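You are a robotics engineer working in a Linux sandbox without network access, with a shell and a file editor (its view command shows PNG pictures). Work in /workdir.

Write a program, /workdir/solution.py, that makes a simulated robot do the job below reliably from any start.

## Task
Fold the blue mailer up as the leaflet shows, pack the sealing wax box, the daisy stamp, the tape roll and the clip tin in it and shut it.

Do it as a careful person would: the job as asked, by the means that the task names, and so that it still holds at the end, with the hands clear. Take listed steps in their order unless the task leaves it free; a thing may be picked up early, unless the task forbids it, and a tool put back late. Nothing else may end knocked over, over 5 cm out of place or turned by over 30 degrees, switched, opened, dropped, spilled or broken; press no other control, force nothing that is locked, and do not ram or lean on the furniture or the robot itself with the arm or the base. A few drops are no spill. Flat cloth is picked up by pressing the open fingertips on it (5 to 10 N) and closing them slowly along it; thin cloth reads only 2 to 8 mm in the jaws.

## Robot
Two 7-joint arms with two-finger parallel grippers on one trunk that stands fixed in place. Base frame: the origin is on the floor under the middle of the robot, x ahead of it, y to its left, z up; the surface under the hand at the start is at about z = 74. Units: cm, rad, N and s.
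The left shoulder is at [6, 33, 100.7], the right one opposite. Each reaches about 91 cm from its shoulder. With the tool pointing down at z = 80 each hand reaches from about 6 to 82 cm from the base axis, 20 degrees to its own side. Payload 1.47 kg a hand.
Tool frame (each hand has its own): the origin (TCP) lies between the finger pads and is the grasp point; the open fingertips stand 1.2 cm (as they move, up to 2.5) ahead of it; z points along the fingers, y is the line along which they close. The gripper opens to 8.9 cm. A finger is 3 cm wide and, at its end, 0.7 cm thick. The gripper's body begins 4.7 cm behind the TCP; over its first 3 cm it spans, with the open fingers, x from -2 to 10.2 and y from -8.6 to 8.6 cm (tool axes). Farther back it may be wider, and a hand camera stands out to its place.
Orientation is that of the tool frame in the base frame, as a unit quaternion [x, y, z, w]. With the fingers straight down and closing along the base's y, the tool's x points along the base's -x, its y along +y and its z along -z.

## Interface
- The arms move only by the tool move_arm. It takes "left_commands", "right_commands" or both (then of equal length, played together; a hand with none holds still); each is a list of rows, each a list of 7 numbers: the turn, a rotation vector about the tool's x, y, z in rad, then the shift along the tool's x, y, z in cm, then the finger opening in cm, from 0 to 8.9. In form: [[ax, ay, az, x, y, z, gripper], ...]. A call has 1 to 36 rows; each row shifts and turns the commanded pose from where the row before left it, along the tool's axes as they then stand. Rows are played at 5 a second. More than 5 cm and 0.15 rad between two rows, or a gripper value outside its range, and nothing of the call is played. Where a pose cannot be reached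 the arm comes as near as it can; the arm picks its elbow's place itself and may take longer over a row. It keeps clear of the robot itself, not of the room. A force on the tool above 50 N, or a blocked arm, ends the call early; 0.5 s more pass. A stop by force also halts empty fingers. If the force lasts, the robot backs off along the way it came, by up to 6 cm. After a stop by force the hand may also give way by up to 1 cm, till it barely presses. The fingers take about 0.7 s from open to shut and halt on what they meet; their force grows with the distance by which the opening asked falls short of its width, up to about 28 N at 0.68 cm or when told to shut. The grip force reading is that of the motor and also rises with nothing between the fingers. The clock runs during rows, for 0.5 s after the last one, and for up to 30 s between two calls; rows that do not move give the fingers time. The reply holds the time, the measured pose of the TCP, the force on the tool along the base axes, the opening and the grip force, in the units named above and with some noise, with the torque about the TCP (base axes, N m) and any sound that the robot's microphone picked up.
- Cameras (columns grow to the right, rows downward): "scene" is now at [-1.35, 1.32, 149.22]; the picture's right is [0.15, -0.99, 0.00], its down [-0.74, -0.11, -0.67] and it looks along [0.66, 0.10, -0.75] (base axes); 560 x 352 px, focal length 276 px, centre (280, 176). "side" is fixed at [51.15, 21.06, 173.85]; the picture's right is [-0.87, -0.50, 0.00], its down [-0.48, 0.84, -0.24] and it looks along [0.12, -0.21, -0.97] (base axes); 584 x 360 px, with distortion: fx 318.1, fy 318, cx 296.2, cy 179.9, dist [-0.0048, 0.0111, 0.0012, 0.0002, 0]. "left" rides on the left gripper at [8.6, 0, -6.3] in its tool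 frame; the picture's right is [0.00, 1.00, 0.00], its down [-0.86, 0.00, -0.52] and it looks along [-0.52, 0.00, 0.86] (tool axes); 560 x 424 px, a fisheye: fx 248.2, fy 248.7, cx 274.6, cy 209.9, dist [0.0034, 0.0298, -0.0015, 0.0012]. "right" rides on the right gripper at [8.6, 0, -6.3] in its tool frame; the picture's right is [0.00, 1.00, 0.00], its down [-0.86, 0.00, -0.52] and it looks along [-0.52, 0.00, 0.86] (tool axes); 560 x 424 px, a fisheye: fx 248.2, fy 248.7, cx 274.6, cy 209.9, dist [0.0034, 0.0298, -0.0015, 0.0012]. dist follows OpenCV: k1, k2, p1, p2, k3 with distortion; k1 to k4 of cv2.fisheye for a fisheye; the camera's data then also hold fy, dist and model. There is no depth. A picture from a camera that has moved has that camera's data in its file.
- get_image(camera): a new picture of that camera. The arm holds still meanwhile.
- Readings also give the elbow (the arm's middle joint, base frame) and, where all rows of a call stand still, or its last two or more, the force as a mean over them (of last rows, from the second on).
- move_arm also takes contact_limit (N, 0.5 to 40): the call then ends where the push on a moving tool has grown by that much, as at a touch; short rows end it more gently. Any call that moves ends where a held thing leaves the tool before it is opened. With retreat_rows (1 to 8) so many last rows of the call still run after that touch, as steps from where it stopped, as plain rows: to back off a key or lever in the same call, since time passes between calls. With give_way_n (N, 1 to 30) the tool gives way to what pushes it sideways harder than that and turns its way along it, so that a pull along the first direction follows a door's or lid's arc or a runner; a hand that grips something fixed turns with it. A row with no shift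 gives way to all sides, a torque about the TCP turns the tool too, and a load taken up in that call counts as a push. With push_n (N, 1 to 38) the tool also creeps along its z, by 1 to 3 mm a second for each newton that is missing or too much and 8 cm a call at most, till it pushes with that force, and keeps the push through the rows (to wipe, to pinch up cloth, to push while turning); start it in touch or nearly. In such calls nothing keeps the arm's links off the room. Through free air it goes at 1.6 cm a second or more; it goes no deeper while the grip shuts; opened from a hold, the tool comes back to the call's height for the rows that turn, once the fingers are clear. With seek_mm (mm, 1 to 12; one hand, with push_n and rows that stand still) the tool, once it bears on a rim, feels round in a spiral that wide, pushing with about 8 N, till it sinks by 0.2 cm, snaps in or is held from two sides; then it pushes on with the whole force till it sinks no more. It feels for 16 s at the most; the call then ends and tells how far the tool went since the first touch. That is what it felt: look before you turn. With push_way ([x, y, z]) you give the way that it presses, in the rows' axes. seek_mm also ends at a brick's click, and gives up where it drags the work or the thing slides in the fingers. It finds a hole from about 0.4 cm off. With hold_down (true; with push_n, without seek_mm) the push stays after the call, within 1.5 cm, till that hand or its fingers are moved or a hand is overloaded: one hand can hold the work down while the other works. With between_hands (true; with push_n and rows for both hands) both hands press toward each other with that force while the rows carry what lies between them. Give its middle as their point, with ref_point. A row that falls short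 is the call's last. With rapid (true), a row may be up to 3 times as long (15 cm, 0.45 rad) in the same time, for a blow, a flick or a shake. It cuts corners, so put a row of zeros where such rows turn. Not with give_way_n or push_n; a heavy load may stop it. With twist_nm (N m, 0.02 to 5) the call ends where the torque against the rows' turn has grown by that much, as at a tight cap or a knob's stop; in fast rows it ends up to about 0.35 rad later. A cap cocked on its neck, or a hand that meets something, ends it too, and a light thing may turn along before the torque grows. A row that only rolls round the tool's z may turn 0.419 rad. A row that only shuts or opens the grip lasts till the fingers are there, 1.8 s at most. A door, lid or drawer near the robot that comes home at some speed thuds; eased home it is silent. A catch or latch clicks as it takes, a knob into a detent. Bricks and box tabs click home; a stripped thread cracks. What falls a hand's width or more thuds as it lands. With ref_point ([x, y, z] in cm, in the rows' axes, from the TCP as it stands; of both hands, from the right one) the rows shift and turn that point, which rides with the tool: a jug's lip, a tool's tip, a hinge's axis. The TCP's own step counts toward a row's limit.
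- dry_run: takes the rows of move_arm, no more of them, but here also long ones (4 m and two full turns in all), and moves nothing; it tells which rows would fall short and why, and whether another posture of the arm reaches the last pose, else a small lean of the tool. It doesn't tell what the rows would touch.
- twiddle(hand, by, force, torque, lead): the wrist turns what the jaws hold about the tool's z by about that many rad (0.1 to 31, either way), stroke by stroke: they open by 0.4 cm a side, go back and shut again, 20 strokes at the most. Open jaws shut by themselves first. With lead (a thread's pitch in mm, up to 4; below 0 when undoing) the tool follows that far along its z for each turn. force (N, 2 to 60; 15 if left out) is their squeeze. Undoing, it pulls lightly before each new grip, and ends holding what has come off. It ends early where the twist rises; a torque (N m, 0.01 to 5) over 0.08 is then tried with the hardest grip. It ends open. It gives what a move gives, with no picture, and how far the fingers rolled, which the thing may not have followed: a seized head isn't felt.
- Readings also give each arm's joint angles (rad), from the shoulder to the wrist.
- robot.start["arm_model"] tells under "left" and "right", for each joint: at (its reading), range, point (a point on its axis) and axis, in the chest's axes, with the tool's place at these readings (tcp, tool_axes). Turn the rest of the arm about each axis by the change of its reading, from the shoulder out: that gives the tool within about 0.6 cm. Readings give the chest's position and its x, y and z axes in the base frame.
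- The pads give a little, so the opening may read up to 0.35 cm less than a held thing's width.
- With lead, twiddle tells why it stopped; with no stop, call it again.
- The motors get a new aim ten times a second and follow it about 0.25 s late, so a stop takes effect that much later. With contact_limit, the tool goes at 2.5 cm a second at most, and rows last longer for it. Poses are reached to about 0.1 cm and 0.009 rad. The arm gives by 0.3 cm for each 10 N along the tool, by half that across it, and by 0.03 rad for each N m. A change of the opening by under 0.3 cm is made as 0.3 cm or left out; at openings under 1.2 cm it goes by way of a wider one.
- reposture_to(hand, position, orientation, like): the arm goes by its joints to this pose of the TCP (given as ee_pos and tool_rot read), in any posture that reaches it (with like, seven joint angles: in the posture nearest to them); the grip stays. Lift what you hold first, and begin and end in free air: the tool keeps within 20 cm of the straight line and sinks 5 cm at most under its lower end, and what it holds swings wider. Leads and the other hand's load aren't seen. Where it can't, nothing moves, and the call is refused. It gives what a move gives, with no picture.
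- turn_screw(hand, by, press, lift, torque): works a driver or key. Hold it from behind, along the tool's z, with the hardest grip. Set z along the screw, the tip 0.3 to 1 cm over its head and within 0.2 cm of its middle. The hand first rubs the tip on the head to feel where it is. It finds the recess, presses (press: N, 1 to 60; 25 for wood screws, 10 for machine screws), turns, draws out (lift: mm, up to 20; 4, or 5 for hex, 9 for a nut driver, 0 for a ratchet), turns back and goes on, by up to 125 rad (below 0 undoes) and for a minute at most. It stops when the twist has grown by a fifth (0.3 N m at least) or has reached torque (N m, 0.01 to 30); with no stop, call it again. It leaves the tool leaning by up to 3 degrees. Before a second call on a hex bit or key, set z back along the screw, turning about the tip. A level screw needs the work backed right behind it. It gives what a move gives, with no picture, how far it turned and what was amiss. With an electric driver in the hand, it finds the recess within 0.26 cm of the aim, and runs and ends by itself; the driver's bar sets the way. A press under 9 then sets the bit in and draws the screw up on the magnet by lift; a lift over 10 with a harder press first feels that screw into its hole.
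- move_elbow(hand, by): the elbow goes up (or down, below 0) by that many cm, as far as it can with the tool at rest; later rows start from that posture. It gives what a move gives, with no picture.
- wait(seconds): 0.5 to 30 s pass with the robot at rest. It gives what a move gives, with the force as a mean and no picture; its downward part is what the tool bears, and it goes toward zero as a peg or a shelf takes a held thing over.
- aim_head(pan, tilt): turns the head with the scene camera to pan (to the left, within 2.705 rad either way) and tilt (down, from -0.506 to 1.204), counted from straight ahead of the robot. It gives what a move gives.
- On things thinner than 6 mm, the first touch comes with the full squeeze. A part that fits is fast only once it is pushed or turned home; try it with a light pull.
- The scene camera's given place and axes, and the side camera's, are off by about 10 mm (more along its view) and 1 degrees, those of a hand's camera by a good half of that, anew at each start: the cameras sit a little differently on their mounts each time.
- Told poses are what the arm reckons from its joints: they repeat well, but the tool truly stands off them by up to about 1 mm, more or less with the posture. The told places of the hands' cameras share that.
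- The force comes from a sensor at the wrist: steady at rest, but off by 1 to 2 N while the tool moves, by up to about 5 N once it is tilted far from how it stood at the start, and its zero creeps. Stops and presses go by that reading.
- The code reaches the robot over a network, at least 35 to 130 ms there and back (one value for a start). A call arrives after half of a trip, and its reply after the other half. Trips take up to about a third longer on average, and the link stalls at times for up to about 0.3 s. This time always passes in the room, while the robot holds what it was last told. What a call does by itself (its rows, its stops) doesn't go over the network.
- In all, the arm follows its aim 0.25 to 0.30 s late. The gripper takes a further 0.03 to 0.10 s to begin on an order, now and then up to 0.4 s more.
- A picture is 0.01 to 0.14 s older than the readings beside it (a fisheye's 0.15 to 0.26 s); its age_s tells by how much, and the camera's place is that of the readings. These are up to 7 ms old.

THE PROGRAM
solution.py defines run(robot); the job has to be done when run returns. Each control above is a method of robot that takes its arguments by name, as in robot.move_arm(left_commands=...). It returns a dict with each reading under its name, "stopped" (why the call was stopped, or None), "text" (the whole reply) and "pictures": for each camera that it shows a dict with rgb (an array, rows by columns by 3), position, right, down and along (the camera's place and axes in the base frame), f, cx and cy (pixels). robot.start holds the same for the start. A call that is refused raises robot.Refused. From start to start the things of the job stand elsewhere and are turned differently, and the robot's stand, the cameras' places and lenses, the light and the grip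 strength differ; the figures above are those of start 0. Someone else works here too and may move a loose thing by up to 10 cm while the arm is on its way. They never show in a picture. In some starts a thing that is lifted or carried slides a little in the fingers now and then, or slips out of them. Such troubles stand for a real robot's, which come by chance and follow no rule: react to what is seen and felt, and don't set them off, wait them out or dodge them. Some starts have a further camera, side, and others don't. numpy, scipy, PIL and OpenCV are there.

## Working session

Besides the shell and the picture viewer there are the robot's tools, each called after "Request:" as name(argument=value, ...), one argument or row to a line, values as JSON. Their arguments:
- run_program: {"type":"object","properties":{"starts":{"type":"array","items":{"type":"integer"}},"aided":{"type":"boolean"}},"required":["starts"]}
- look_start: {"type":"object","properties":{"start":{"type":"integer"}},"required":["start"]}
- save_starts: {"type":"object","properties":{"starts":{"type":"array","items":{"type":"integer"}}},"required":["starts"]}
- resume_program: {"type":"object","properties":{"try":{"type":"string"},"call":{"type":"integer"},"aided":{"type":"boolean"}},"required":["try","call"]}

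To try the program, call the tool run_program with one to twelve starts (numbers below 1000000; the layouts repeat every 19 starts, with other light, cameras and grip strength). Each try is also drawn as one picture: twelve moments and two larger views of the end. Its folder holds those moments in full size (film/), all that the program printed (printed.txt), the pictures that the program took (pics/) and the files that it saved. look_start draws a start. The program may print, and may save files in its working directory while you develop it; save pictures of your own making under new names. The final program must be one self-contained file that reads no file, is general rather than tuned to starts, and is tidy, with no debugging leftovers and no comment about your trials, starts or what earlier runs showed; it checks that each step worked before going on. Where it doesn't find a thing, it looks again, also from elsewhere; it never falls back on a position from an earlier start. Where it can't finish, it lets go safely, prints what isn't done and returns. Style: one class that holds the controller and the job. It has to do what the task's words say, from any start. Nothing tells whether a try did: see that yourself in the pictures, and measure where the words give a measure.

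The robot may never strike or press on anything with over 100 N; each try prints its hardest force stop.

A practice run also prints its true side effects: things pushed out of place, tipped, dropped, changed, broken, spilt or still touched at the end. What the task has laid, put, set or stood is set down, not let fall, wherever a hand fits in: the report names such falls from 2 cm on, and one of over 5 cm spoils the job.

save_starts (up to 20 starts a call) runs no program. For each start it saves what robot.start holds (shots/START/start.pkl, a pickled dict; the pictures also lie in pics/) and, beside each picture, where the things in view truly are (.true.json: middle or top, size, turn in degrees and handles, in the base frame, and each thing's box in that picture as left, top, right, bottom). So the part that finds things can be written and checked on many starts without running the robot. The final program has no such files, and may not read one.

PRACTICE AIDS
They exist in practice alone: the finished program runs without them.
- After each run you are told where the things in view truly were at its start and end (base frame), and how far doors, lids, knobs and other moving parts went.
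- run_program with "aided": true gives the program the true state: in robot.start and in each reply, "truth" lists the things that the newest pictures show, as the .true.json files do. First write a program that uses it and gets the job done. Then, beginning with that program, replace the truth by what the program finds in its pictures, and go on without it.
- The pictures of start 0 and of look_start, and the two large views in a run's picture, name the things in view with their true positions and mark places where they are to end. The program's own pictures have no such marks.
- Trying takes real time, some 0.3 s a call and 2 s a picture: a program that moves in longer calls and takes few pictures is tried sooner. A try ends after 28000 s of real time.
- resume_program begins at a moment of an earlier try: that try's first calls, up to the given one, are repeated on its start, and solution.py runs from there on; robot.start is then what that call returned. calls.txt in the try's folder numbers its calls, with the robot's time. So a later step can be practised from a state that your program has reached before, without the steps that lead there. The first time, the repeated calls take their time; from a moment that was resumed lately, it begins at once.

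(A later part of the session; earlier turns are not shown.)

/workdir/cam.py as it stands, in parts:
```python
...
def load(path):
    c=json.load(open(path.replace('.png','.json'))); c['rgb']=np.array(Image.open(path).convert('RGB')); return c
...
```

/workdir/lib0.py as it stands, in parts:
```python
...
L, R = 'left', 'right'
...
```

View /workdir/tmp/a.png

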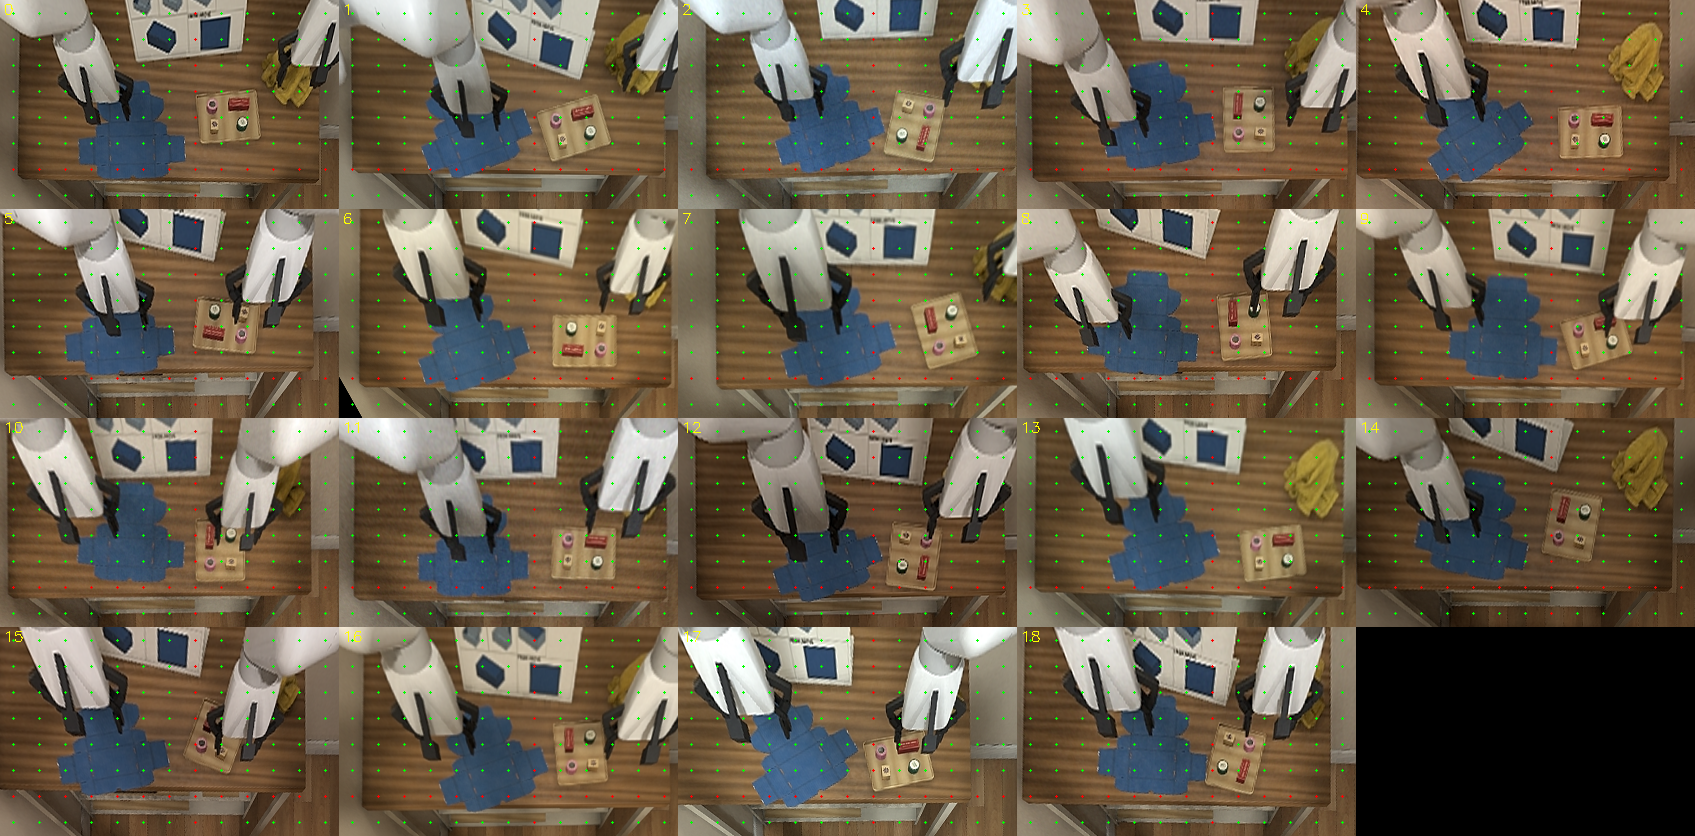

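```bash
cd /workdir && ls && cat lib0.py && cat exp.py
```

```text
cam.py
exp.py
kin.py
lib0.py
mont.py
pics
runs
shots
solution.py
start0
tmp
import numpy as np, cv2, time, pickle
from scipy.spatial.transform import Rotation as Rot, Slerp
np.set_printoptions(precision=2, suppress=True, linewidth=200)
L, R = 'left', 'right'
LOG = open('log.txt', 'w')
def log(*a):
    print(*a, file=LOG, flush=True)

def unit(v):
    v = np.asarray(v, float); return v / np.linalg.norm(v)

def frame(z, x):
    z = unit(z); x = np.asarray(x, float); x = unit(x - z * (x @ z))
    return np.column_stack([x, np.cross(z, x), z])

class Base:
    def __init__(self, robot):
        self.robot = robot
        self.last = robot.start
        self.pose = {}
        self.gap = {}
        self.n = 0
        for h in (L, R):
            self.sync(h)
            self.gap[h] = min(8.9, robot.start[h + '_finger_gap'])

    def sync(self, h):
        self.pose[h] = (np.array(self.last[h + '_ee_pos'], float), Rot.from_quat(self.last[h + '_tool_rot']).as_matrix())

    def call(self, name, **kw):
        self.n += 1
        r = getattr(self.robot, name)(**kw)
        if 'left_ee_pos' in r: self.last = r
        return r

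    def pic(self, cam):
        r = self.call('get_image', camera=cam)
        return r

    def rows(self, h, ways, n):
        p, M = self.pose[h]; out = []
        for (q, N, g), k in zip(ways, n):
            q = np.asarray(q, float)
            rv = Rot.from_matrix(M.T @ N).as_rotvec() / k
            dp = (q - p) / k
            for i in range(k):
                out.append([*rv, *(M.T @ dp), g])
                M = M @ Rot.from_rotvec(rv).as_matrix()
            p, M = q, N
        return out

    def go(self, left=None, right=None, step=4.0, turn=0.13, **kw):
        W = {h: w for h, w in ((L, left), (R, right)) if w is not None}
        for h in W:
            if isinstance(W[h], tuple): W[h] = [W[h]]
        m = max(len(w) for w in W.values())
        n = [1] * m
        for h, w in W.items():
            W[h] = w = list(w) + [w[-1]] * (m - len(w))
            p, M = self.pose[h]
            for i, (q, N, g) in enumerate(w):
                n[i] = max(n[i], int(np.ceil(np.linalg.norm(np.asarray(q) - p) / step - 1e-6)), int(np.ceil(Rot.from_matrix(M.T @ N).magnitude() / turn - 1e-6)))
                p, M = np.asarray(q, float), N
        rows = {h: [[float(v) for v in r] for r in self.rows(h, W[h], n)] for h in W}
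        for a in range(0, sum(n), 36):
            r = self.call('move_arm', **{h + '_commands': rows[h][a:a + 36] for h in W}, **kw)
            if r['stopped']: break
            if 'short' in r['text']: break
        extra = [l for l in r['text'].split('\n') if not l.startswith(('clock', 'left_', 'right_', 'chest', 'head pan', 'hardest', 'stops so')) and 'joints allow' not in l]
        if extra: log(f'#{self.n} !!', ' / '.join(extra)[:420])
        for h in W:
            self.pose[h] = (np.asarray(W[h][-1][0], float), W[h][-1][1]); self.gap[h] = W[h][-1][2]
            want = self.pose[h]; self.sync(h); got = self.pose[h]
            d = np.linalg.norm(want[0] - got[0]); a = Rot.from_matrix(want[1].T @ got[1]).magnitude()
            f = np.linalg.norm(r[h + '_wrist_force'])
            if r['stopped'] or 'short' in r['text'] or 'push_n' in kw or 'give_way_n' in kw or (f < 3 and (d > 0.45 or a > 0.04)):
                log(f'#{self.n} resync {h} {d:.2f} {a:.3f}', r[h + '_joint angles'])
            else:
                self.pose[h] = want
        return r

def tipz(g):
    return 1.2 - 4.204 + np.sqrt(5.5 ** 2 - (3.5465 - (8.89 - g) / 2) ** 2)

def rz(a):
    return Rot.from_rotvec([0, 0, a]).as_matrix()
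rad = np.radians

class Dev(Base):
    def setup(self):
        T = {t['name']: t for t in self.last['truth']}
        m = T['blue mailer']
        self.o = np.array([*m['centre'][:2], 74.0]); self.B = rz(rad(m['yaw'] + 90))

    def W(self, p, M, g, at=(0, 0, 0)):
        """Pose whose tip point `at` (tool axes, from the middle of the fingertips) is at p (blank frame)."""
        M = self.B @ M
        return (self.o + self.B @ np.asarray(p, float) - M @ (np.asarray(at, float) + [0, 0, tipz(g)]), M, g)

    def tip(self, h, at=(0, 0, 0)):
        M = Rot.from_quat(self.last[h + '_tool_rot']).as_matrix()
        p = np.array(self.last[h + '_ee_pos']) + M @ (np.asarray(at, float) + [0, 0, tipz(self.last[h + '_finger_gap'])])
        return self.B.T @ (p - self.o)

    def say(self, tag='', hands=(L, R), at=(0, 0, 0)):
        r = self.last
        s = ' '.join(f"{h[0].upper()} {self.tip(h, at)} F{self.B.T @ np.array(r[h + '_wrist_force'])}" for h in hands)
        ang = {t['name'][12:]: t['now'] for t in r.get('truth', []) if 'now' in t and abs(t['now']) > 0.9}
        m = [t for t in r.get('truth', []) if t['name'] == 'blue mailer']
        ms = f"{self.B.T @ (np.array(m[0]['centre']) - self.o)} y{m[0]['yaw']} t{m[0]['tilt']}" if m else ''
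        log(f"#{self.n} {tag}: {s} | {ms} {ang} {r['stopped'] or ''}")

Rx=lambda a: Rot.from_euler('x',a,degrees=True).as_matrix()
Ry=lambda a: Rot.from_euler('y',a,degrees=True).as_matrix()
Rz=lambda a: Rot.from_euler('z',a,degrees=True).as_matrix()
D = frame([0,0,-1],[1,0,0])
def ori(az, tilt, roll=0):
    """Tool pointing `tilt` degrees from straight down toward azimuth az, camera on top, rolled about its z."""
    return Rz(az) @ Ry(-tilt) @ D @ Rz(roll)
def run(robot):
    b = Dev(robot); b.setup()
    H = ori(80,50)
    b.go(left=b.W([-8,0,20],ori(-90,0),0), right=([55,-20,100],ori(90,0),4))
    b.go(left=b.W([-12.5,3,4],ori(0,0),0,(1.5,0,0)), right=b.W([6,-5,10],H,6))
    b.go(right=b.W([6,-5,1.0],H,6,(-1.5,0,0)))
    b.go(right=[b.W([6,-5,-1.6],H,6,(-1.5,0,0))]*2, step=0.5); b.say('hold', at=(-1.5,0,0))
    b.pic('left')
    at=(1.5,0,0)
    def P(a, r=4.6, t=None):
        if t is None: t=max(0,min(35,a,175-a))
        o=0.12
        return b.W([-5.6-r*np.cos(rad(a))-o*np.sin(rad(a)),3,0.1+r*np.sin(rad(a))-o*np.cos(rad(a))],ori(0,t),0,at)
    M=ori(0,0)
    b.go(left=[b.W([-12.2,3,0.5],M,0,at), b.W([-12.2,3,-0.15],M,0,at), b.W([-10.7,3,-0.15],M,0,at)],step=0.6); b.say('edge',(L,),at)
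    b.go(left=[P(a,np.interp(a,[0,25,50],[5.15,5.15,4.6])) for a in range(2,31,4)]); b.say('30',(L,),at)
    b.go(left=[P(a,np.interp(a,[0,25,50],[5.15,5.15,4.6])) for a in range(35,91,5)]); b.say('90',(L,),at)
    b.go(left=[P(a) for a in range(95,166,5)]+[P(165)]); b.say('165',(L,),at)
    b.go(left=[P(a) for a in range(165,59,-15)]+[P(60)]); b.say('back',(L,),at)
    b.go(left=[P(a) for a in range(75,181,7)]+[P(182)]*2); b.say('182',(L,),at)
    b.go(left=[P(a) for a in range(165,59,-15)]+[P(60)]); b.say('back',(L,),at)
    b.go(left=[P(a) for a in range(75,181,7)]+[P(182,3.3)]+[b.W([-2.4,3,-0.3],M,0,at)]*15); b.say('hard',(L,),at)
    b.go(left=[P(a) for a in range(165,59,-15)]+[P(60)]); b.say('back',(L,),at)
    b.call('wait',seconds=20); b.say('later',(L,),at)
    at=(-1.5,0,0)
    b.go(left=[b.W([-9,3,8],M,0,at),b.W([-3,3,8],M,0,at),b.W([-3,3,4.5],M,0,at)])
    def Q(a,r=4.5): return b.W([-5.6-r*np.cos(rad(a)),3,0.2+r*np.sin(rad(a))],M,0,at)
    for a in (45,3):
        b.go(left=[Q(x) for x in np.arange(110,a-1,-8)]+[Q(a)]*2); b.say(f'rev {a}',(L,),at)
        b.go(left=[Q(x) for x in np.arange(a,121,15)]+[Q(120)]*2); b.say(f'back',(L,),at)
```

```bash
cd /workdir && cat cam.py kin.py mont.py && ls runs runs/011* && ls shots/0 shots/0/pics
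```

```text
import numpy as np, cv2, json
from PIL import Image
def load(path):
    c=json.load(open(path.replace('.png','.json'))); c['rgb']=np.array(Image.open(path).convert('RGB')); return c
def project(c,P):
    P=np.asarray(P,float); d=P-np.array(c['position'])
    x,y,z=d@np.array(c['right']),d@np.array(c['down']),d@np.array(c['along'])
    f=c['f'];fy=c.get('fy',f)
    if c.get('model')=='fisheye':
        r=np.hypot(x,y)+1e-9; t=np.arctan2(r,z); k=c['dist']; t2=t*t
        td=t*(1+t2*(k[0]+t2*(k[1]+t2*(k[2]+t2*k[3])))); u=x/r*td; v=y/r*td
    else:
        u=x/z; v=y/z
        if 'dist' in c:
            k1,k2,p1,p2,k3=c['dist']; r2=u*u+v*v; s=1+r2*(k1+r2*(k2+r2*k3))
            u,v=u*s+2*p1*u*v+p2*(r2+2*u*u), v*s+p1*(r2+2*v*v)+2*p2*u*v
    return np.stack([c['cx']+f*u,c['cy']+fy*v],-1)
def rectify(c,o,yaw,xr,yr,z,res=20):
    xs=np.arange(xr[1],xr[0],-1/res); ys=np.arange(yr[1],yr[0],-1/res)
    X,Y=np.meshgrid(xs,ys,indexing='ij'); ca,sa=np.cos(yaw),np.sin(yaw)
    P=np.stack([o[0]+ca*X-sa*Y,o[1]+sa*X+ca*Y,np.full_like(X,z)],-1)
    uv=project(c,P).astype(np.float32)
    return cv2.remap(c['rgb'],uv[...,0],uv[...,1],cv2.INTER_CUBIC)
import numpy as np, pickle
from scipy.spatial.transform import Rotation as Rot
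class Arm:
    def __init__(s, m, chest=(0,0,100.7)):
        s.q0=np.array(m['at']); s.rng=np.array(m['range']); s.pt=np.array(m['point'])+chest; s.ax=np.array(m['axis']); s.ax/=np.linalg.norm(s.ax,axis=1)[:,None]
        s.tcp=np.array(m['tcp'])+chest; s.M=Rot.from_matrix(np.array(m['tool_axes']).T).as_matrix()
    def fk(s,q):
        Rm=np.eye(3); t=np.zeros(3); P=[];A=[]
        for i in range(7):
            p=Rm@s.pt[i]+t; a=Rm@s.ax[i]; P.append(p); A.append(a)
            th=q[i]-s.q0[i]; K=np.array([[0,-a[2],a[1]],[a[2],0,-a[0]],[-a[1],a[0],0]]); Q=np.eye(3)+np.sin(th)*K+(1-np.cos(th))*K@K
            Rm=Q@Rm; t=Q@(t-p)+p
        return Rm@s.tcp+t, Rm@s.M, np.array(P), np.array(A)
    def ik(s,q,p,M,it=30):
        q=np.array(q,float)
        for k in range(it):
            c,N,P,A=s.fk(q)
            e=np.r_[(p-c)/30,Rot.from_matrix(M@N.T).as_rotvec()]
            if np.linalg.norm(e)<1e-3: break
            J=np.vstack([np.cross(A,c-P).T/30,A.T])
            m=np.minimum(q-s.rng[:,0],s.rng[:,1]-q); w=np.clip(m/0.4,0.05,1)
            d=w*((J*w).T@np.linalg.solve((J*w)@(J*w).T+2e-3*np.eye(6),e))
            q=np.clip(q+d*min(1,0.3/np.abs(d).max()),s.rng[:,0],s.rng[:,1])
        c,N,P,A=s.fk(q)
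        return q,np.linalg.norm(p-c),Rot.from_matrix(M@N.T).magnitude()
def arms(start=0):
    st=pickle.load(open(f'/workdir/shots/{start}/start.pkl','rb'))
    return {h:Arm(st['arm_model'][h]) for h in ('left','right')}
import sys,glob,os
from PIL import Image, ImageDraw
def latest(): return sorted(glob.glob('/workdir/runs/*'),key=lambda p:int(os.path.basename(p).split('_')[0]))[-1]
if __name__=='__main__':
    a=sys.argv[1:]
    run=latest()
    if a and a[0].startswith('r='): run=sorted(glob.glob(f'/workdir/runs/{int(a[0][2:]):03d}_*'))[0]; a=a[1:]
    fs=sorted(f for f in glob.glob(run+'/pics/*.png') if not os.path.basename(f).startswith('000'))
    if a: fs=[f for f in fs if any(k in os.path.basename(f) for k in a)]
    fs=fs[-9:]
    n=len(fs); cols=3 if n>4 else 2
    W,H=560,424
    M=Image.new('RGB',(W*cols,H*((n+cols-1)//cols)))
    for i,f in enumerate(fs):
        im=Image.open(f).convert('RGB')
        if 'left' in f or 'right' in f: im=im.rotate(180)
        im=im.point(lambda v:int(255*(v/255)**0.8))
        ImageDraw.Draw(im).text((5,5),os.path.basename(f),fill=(255,255,0)); M.paste(im,((i%cols)*W,(i//cols)*H))
    M.save('/workdir/tmp/a.png'); print(run,[os.path.basename(f) for f in fs])
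runs:
002_start0
003_start0
004_start0
005_start0
006_start0
007_start0
008_start0
009_start0
010_start0
011_start12
011_start28
011_start35
011_start7

runs/011_start12:
calls.txt
film
film.png
log.txt
pics
printed.txt
solution.py

runs/011_start28:
calls.txt
film
film.png
log.txt
pics
printed.txt
solution.py

runs/011_start35:
calls.txt
film
film.png
log.txt
pics
printed.txt
solution.py

runs/011_start7:
calls.txt
film
film.png
log.txt
pics
printed.txt
solution.py
shots/0:
pics
start.pkl

shots/0/pics:
000_left.json
000_left.png
000_left.true.json
000_right.json
000_right.png
000_right.true.json
000_scene.json
000_scene.png
000_scene.true.json
000_side.json
000_side.png
000_side.true.json
```

View /workdir/start0/pics/000_scene.png

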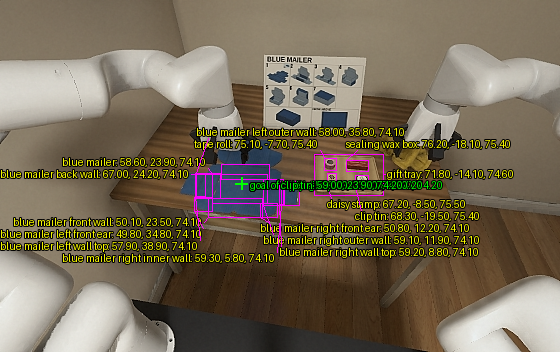

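View /workdir/start0/pics/000_side.png

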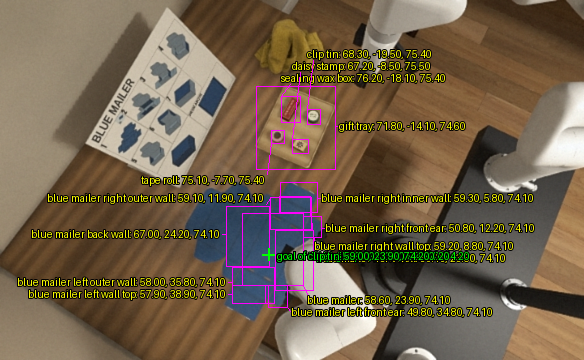

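```bash
cd /workdir && ls tmp && cat tmp/top.py && python3 -c "
import json
for t in json.load(open('shots/0/pics/000_scene.true.json')): print(t)
"
```

```text
a.png
b.png
g.py
geo.py
top.py
import sys; sys.path.insert(0,'/workdir')
from cam import *
ims=[]
for s in range(19):
    c=load(f'shots/{s}/pics/000_scene.png')
    im=rectify(c,(0,0),0,(35,115),(-55,75),74,2.6).copy()
    for x in range(40,115,10):
        for y in range(-50,75,10):
            cv2.circle(im,(int((75-y)*2.6),int((115-x)*2.6)),1,(255,0,0) if x==50 or y==0 else (0,255,0),-1)
    cv2.putText(im,str(s),(3,14),0,0.5,(255,255,0)); ims.append(im)
ims.append(ims[0]*0)
Image.fromarray(np.vstack([np.hstack(ims[i:i+5]) for i in range(0,20,5)])).save('tmp/a.png')
time_s
things
```

```bash
cd /workdir && python3 tmp/top.py && python3 -c "
import json
for t in json.load(open('shots/0/pics/000_scene.true.json'))['things']: print(t)
"; cat tmp/g.py
```

```text
{'name': 'blue mailer', 'centre': [58.6, 23.9, 74.1], 'size': [18.1, 11.2, 0.2], 'yaw': -88.0, 'tilt': 0, 'foot_top_z': [74.0, 74.2], 'box': [212, 174, 267, 203]}
{'name': 'sealing wax box', 'centre': [76.2, -18.1, 75.4], 'size': [8.0, 3.2, 2.0], 'yaw': -88.0, 'tilt': 0, 'foot_top_z': [74.4, 76.4], 'box': [346, 160, 368, 171]}
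{'name': 'blue mailer inside', 'top': [59.0, 23.9, 74.2], 'size': [14.2, 8.6], 'yaw': -88.0}
{'name': 'daisy stamp', 'centre': [67.2, -8.5, 75.5], 'size': [4.0, 3.0, 2.2], 'yaw': 179.0, 'tilt': 0, 'foot_top_z': [74.4, 76.6], 'box': [327, 173, 336, 185]}
{'name': 'tape roll', 'centre': [75.1, -7.7, 75.4], 'size': [4.2, 4.0, 2.0], 'yaw': -174.0, 'tilt': 0, 'foot_top_z': [74.4, 76.4], 'box': [324, 158, 336, 170]}
{'name': 'clip tin', 'centre': [68.3, -19.5, 75.4], 'size': [4.3, 4.3, 2.0], 'yaw': -159.0, 'tilt': 0, 'foot_top_z': [74.4, 76.4], 'box': [355, 175, 368, 187]}
{'name': 'blue mailer front wall', 'centre': [50.1, 23.5, 74.1], 'moves': 'turns', 'axis': [-0.04, 1.0, 0.0], 'pivot': [53.0, 23.6, 74.1], 'now': 0.0, 'shut_open': [90.0, 0.0], 'box': [208, 198, 262, 217]}
{'name': 'blue mailer right front ear', 'centre': [50.8, 12.2, 74.1], 'handles': [[51.2, 10.3, 74.1]], 'moves': 'turns', 'axis': [-1.0, -0.04, 0.0], 'pivot': [50.4, 14.7, 74.1], 'now': -0.0, 'shut_open': [90.0, 0.0], 'box': [260, 203, 277, 217]}
{'name': 'blue mailer left front ear', 'centre': [49.8, 34.8, 74.1], 'handles': [[50.1, 36.7, 74.1]], 'moves': 'turns', 'axis': [1.0, 0.04, 0.0], 'pivot': [49.7, 32.3, 74.1], 'now': -0.0, 'shut_open': [90.0, 0.0], 'box': [194, 197, 212, 211]}
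{'name': 'blue mailer right outer wall', 'centre': [59.1, 11.9, 74.1], 'moves': 'turns', 'axis': [-1.0, -0.04, 0.0], 'pivot': [58.9, 14.8, 74.1], 'now': -0.0, 'shut_open': [90.0, 0.0], 'box': [263, 179, 283, 205]}
{'name': 'blue mailer left outer wall', 'centre': [58.0, 35.8, 74.1], 'moves': 'turns', 'axis': [1.0, 0.04, 0.0], 'pivot': [58.2, 32.9, 74.1], 'now': -0.0, 'shut_open': [90.0, 0.0], 'box': [196, 173, 220, 198]}
{'name': 'blue mailer right wall top', 'centre': [59.2, 8.8, 74.1], 'moves': 'turns', 'axis': [-1.0, -0.04, 0.0], 'pivot': [59.2, 9.1, 74.1], 'now': 0.0, 'shut_open': [90.0, 0.0], 'box': [279, 181, 284, 204]}
{'name': 'blue mailer back wall', 'centre': [67.0, 24.2, 74.1], 'moves': 'turns', 'axis': [0.04, -1.0, 0.0], 'pivot': [64.1, 24.1, 74.1], 'now': -0.0, 'shut_open': [90.0, 0.0], 'box': [221, 164, 269, 179]}
{'name': 'blue mailer left wall top', 'centre': [57.9, 38.9, 74.1], 'moves': 'turns', 'axis': [1.0, 0.04, 0.0], 'pivot': [57.9, 38.6, 74.1], 'now': 0.0, 'shut_open': [90.0, 0.0], 'box': [195, 173, 205, 196]}
{'name': 'gift tray', 'centre': [71.8, -14.1, 74.6], 'size': [19.0, 24.0, 1.2], 'yaw': -174.0, 'tilt': 0, 'foot_top_z': [74.0, 75.2], 'box': [314, 154, 383, 195]}
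{'name': 'blue mailer right inner wall', 'centre': [59.3, 5.8, 74.1], 'handles': [[59.4, 3.8, 74.1]], 'moves': 'turns', 'axis': [-1.0, -0.04, 0.0], 'pivot': [59.2, 8.6, 74.1], 'now': 0.0, 'shut_open': [90.0, 0.0], 'box': [281, 181, 299, 205]}
import sys; sys.path.insert(0,'.')
from cam import *
import pickle
from scipy.spatial.transform import Rotation as Rot
log=pickle.load(open('runs/004_start0/grip.pkl','rb'))
def view(i,plane,off,ar,zr,res):
    r,c=log[i]; p=np.array(r['left_ee_pos']); M=Rot.from_quat(r['left_tool_rot']).as_matrix()
    A,Z=np.meshgrid(np.arange(*ar,1/res),np.arange(*zr,1/res))
    P=np.stack([A,np.full_like(A,off),Z] if plane=='xz' else [np.full_like(A,off),A,Z],-1)@M.T+p
    uv=project(c,P).astype(np.float32); im=cv2.remap(c['rgb'],uv[...,0],uv[...,1],cv2.INTER_CUBIC)
    im=(255*(im/255)**0.55).astype(np.uint8).copy()
    for a in range(int(ar[0]),int(ar[1])+1):
        for z in range(int(zr[0]),int(zr[1])+1):
            cv2.circle(im,(int((a-ar[0])*res),int((z-zr[0])*res)),2 if a%5==0 and z%5==0 else 1,(255,0,0) if a==0 or z==0 else (0,255,0),-1)
    cv2.putText(im,f"{plane} gap {r['left_finger_gap']}",(3,14),0,0.5,(255,255,0))
    return im
if __name__=='__main__':
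    a=np.hstack([view(i,'yz',-1.5,(-8,8),(-10,4),26) for i in (1,2,3,4)])
    b=np.hstack([view(5,'yz',0,(-13,13),(-26,4),16),view(6,'yz',0,(-13,13),(-26,4),16),view(7,'xz',0,(-13,13),(-26,4),16),view(0,'xz',0,(-13,13),(-26,4),16)])
    Image.fromarray(np.vstack([a,b])).save('tmp/a.png')
```

View /workdir/tmp/a.png

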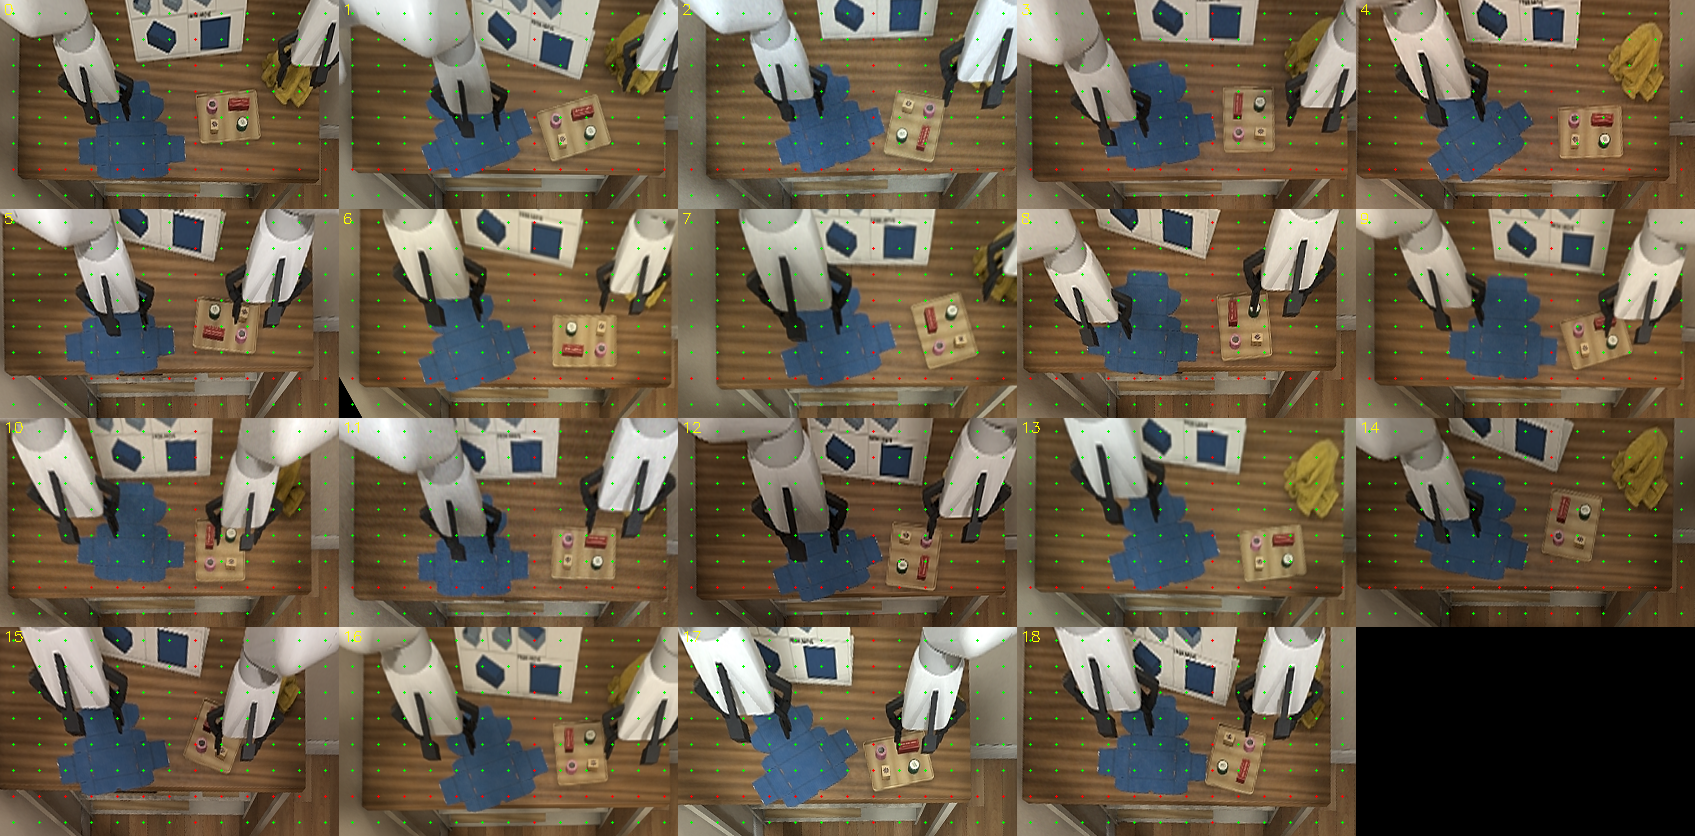

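```bash
cd /workdir
python3 -c "
import pickle,json,numpy as np
st=pickle.load(open('shots/0/start.pkl','rb'))
for h in ('left','right'): print(h, st['arm_model'][h]['range'])
print(st.keys())
for s in range(19):
    T={}
    for c in ('scene','side','left','right'):
        for t in json.load(open(f'shots/{s}/pics/000_{c}.true.json'))['things']: T[t['name']]=t
    m=T['blue mailer']; tr=T['gift tray']
    a=np.radians(tr['yaw']); R=np.array([[np.cos(a),-np.sin(a)],[np.sin(a),np.cos(a)]])
    C=np.array(tr['centre'][:2])+np.array([[1,1],[1,-1],[-1,1],[-1,-1]])*np.array(tr['size'][:2])/2@R.T
    st=pickle.load(open(f'shots/{s}/start.pkl','rb'))
    print(s,m['centre'],m['size'],m['yaw']+90,'tray left',C[np.argsort(-C[:,1])[:2]].round(0).tolist(),'xmin',C[:,0].min().round(0), st['chest position'], [ (k,v['centre']) for k,v in T.items() if 'leaf' in k])
"; cat runs/011_start7/calls.txt | head -20
```

```text
left [[-3.05433, 3.05433], [-2.02458, 2.05949], [-3.05433, 3.05433], [-0.05236, 3.15905], [-3.05433, 3.05433], [-1.65806, 3.10669], [-3.05433, 3.05433]]
right [[-3.05433, 3.05433], [-2.02458, 2.05949], [-3.05433, 3.05433], [-0.05236, 3.15905], [-3.05433, 3.05433], [-1.65806, 3.10669], [-3.05433, 3.05433]]
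dict_keys(['stopped', 'text', 'clock', 'left_ee_pos', 'left_tool_rot', 'left_wrist_force', 'left_moment', 'left_finger_gap', 'left_gripper_force', 'left_joint angles', 'left_elbow', 'right_ee_pos', 'right_tool_rot', 'right_wrist_force', 'right_moment', 'right_finger_gap', 'right_gripper_force', 'right_joint angles', 'right_elbow', 'chest position', 'chest axes', 'head pan, tilt', 'pictures', 'arm_model'])
0 [58.6, 23.9, 74.1] [18.1, 11.2, 0.2] 2.0 tray left [[80.0, -1.0], [61.0, -3.0]] xmin 61.0 [-0.01, 0.0, 100.71] []
1 [59.1, 21.2, 74.1] [18.1, 11.2, 0.2] 21.0 tray left [[69.0, -1.0], [51.0, -7.0]] xmin 51.0 [-0.02, 0.01, 100.69] []
1 3.7 s move_arm
2 7.1 s move_arm
3 8.3 s move_arm
4 10.4 s move_arm
5 10.5 s get_image
6 13.3 s move_arm
7 15.6 s move_arm
8 18.8 s move_arm
9 22.6 s move_arm
10 25.6 s move_arm
11 29.9 s move_arm
12 33.1 s move_arm
13 40.2 s move_arm
14 43.4 s move_arm
15 64.0 s wait
16 66.4 s move_arm
17 69.3 s move_arm
18 71.5 s move_arm
19 75.3 s move_arm
20 78.0 s move_armTraceback (most recent call last):
  File "<string>", line 10, in <module>
    m=T['blue mailer']; tr=T['gift tray']
                           ~^^^^^^^^^^^^^
KeyError: 'gift tray'
```

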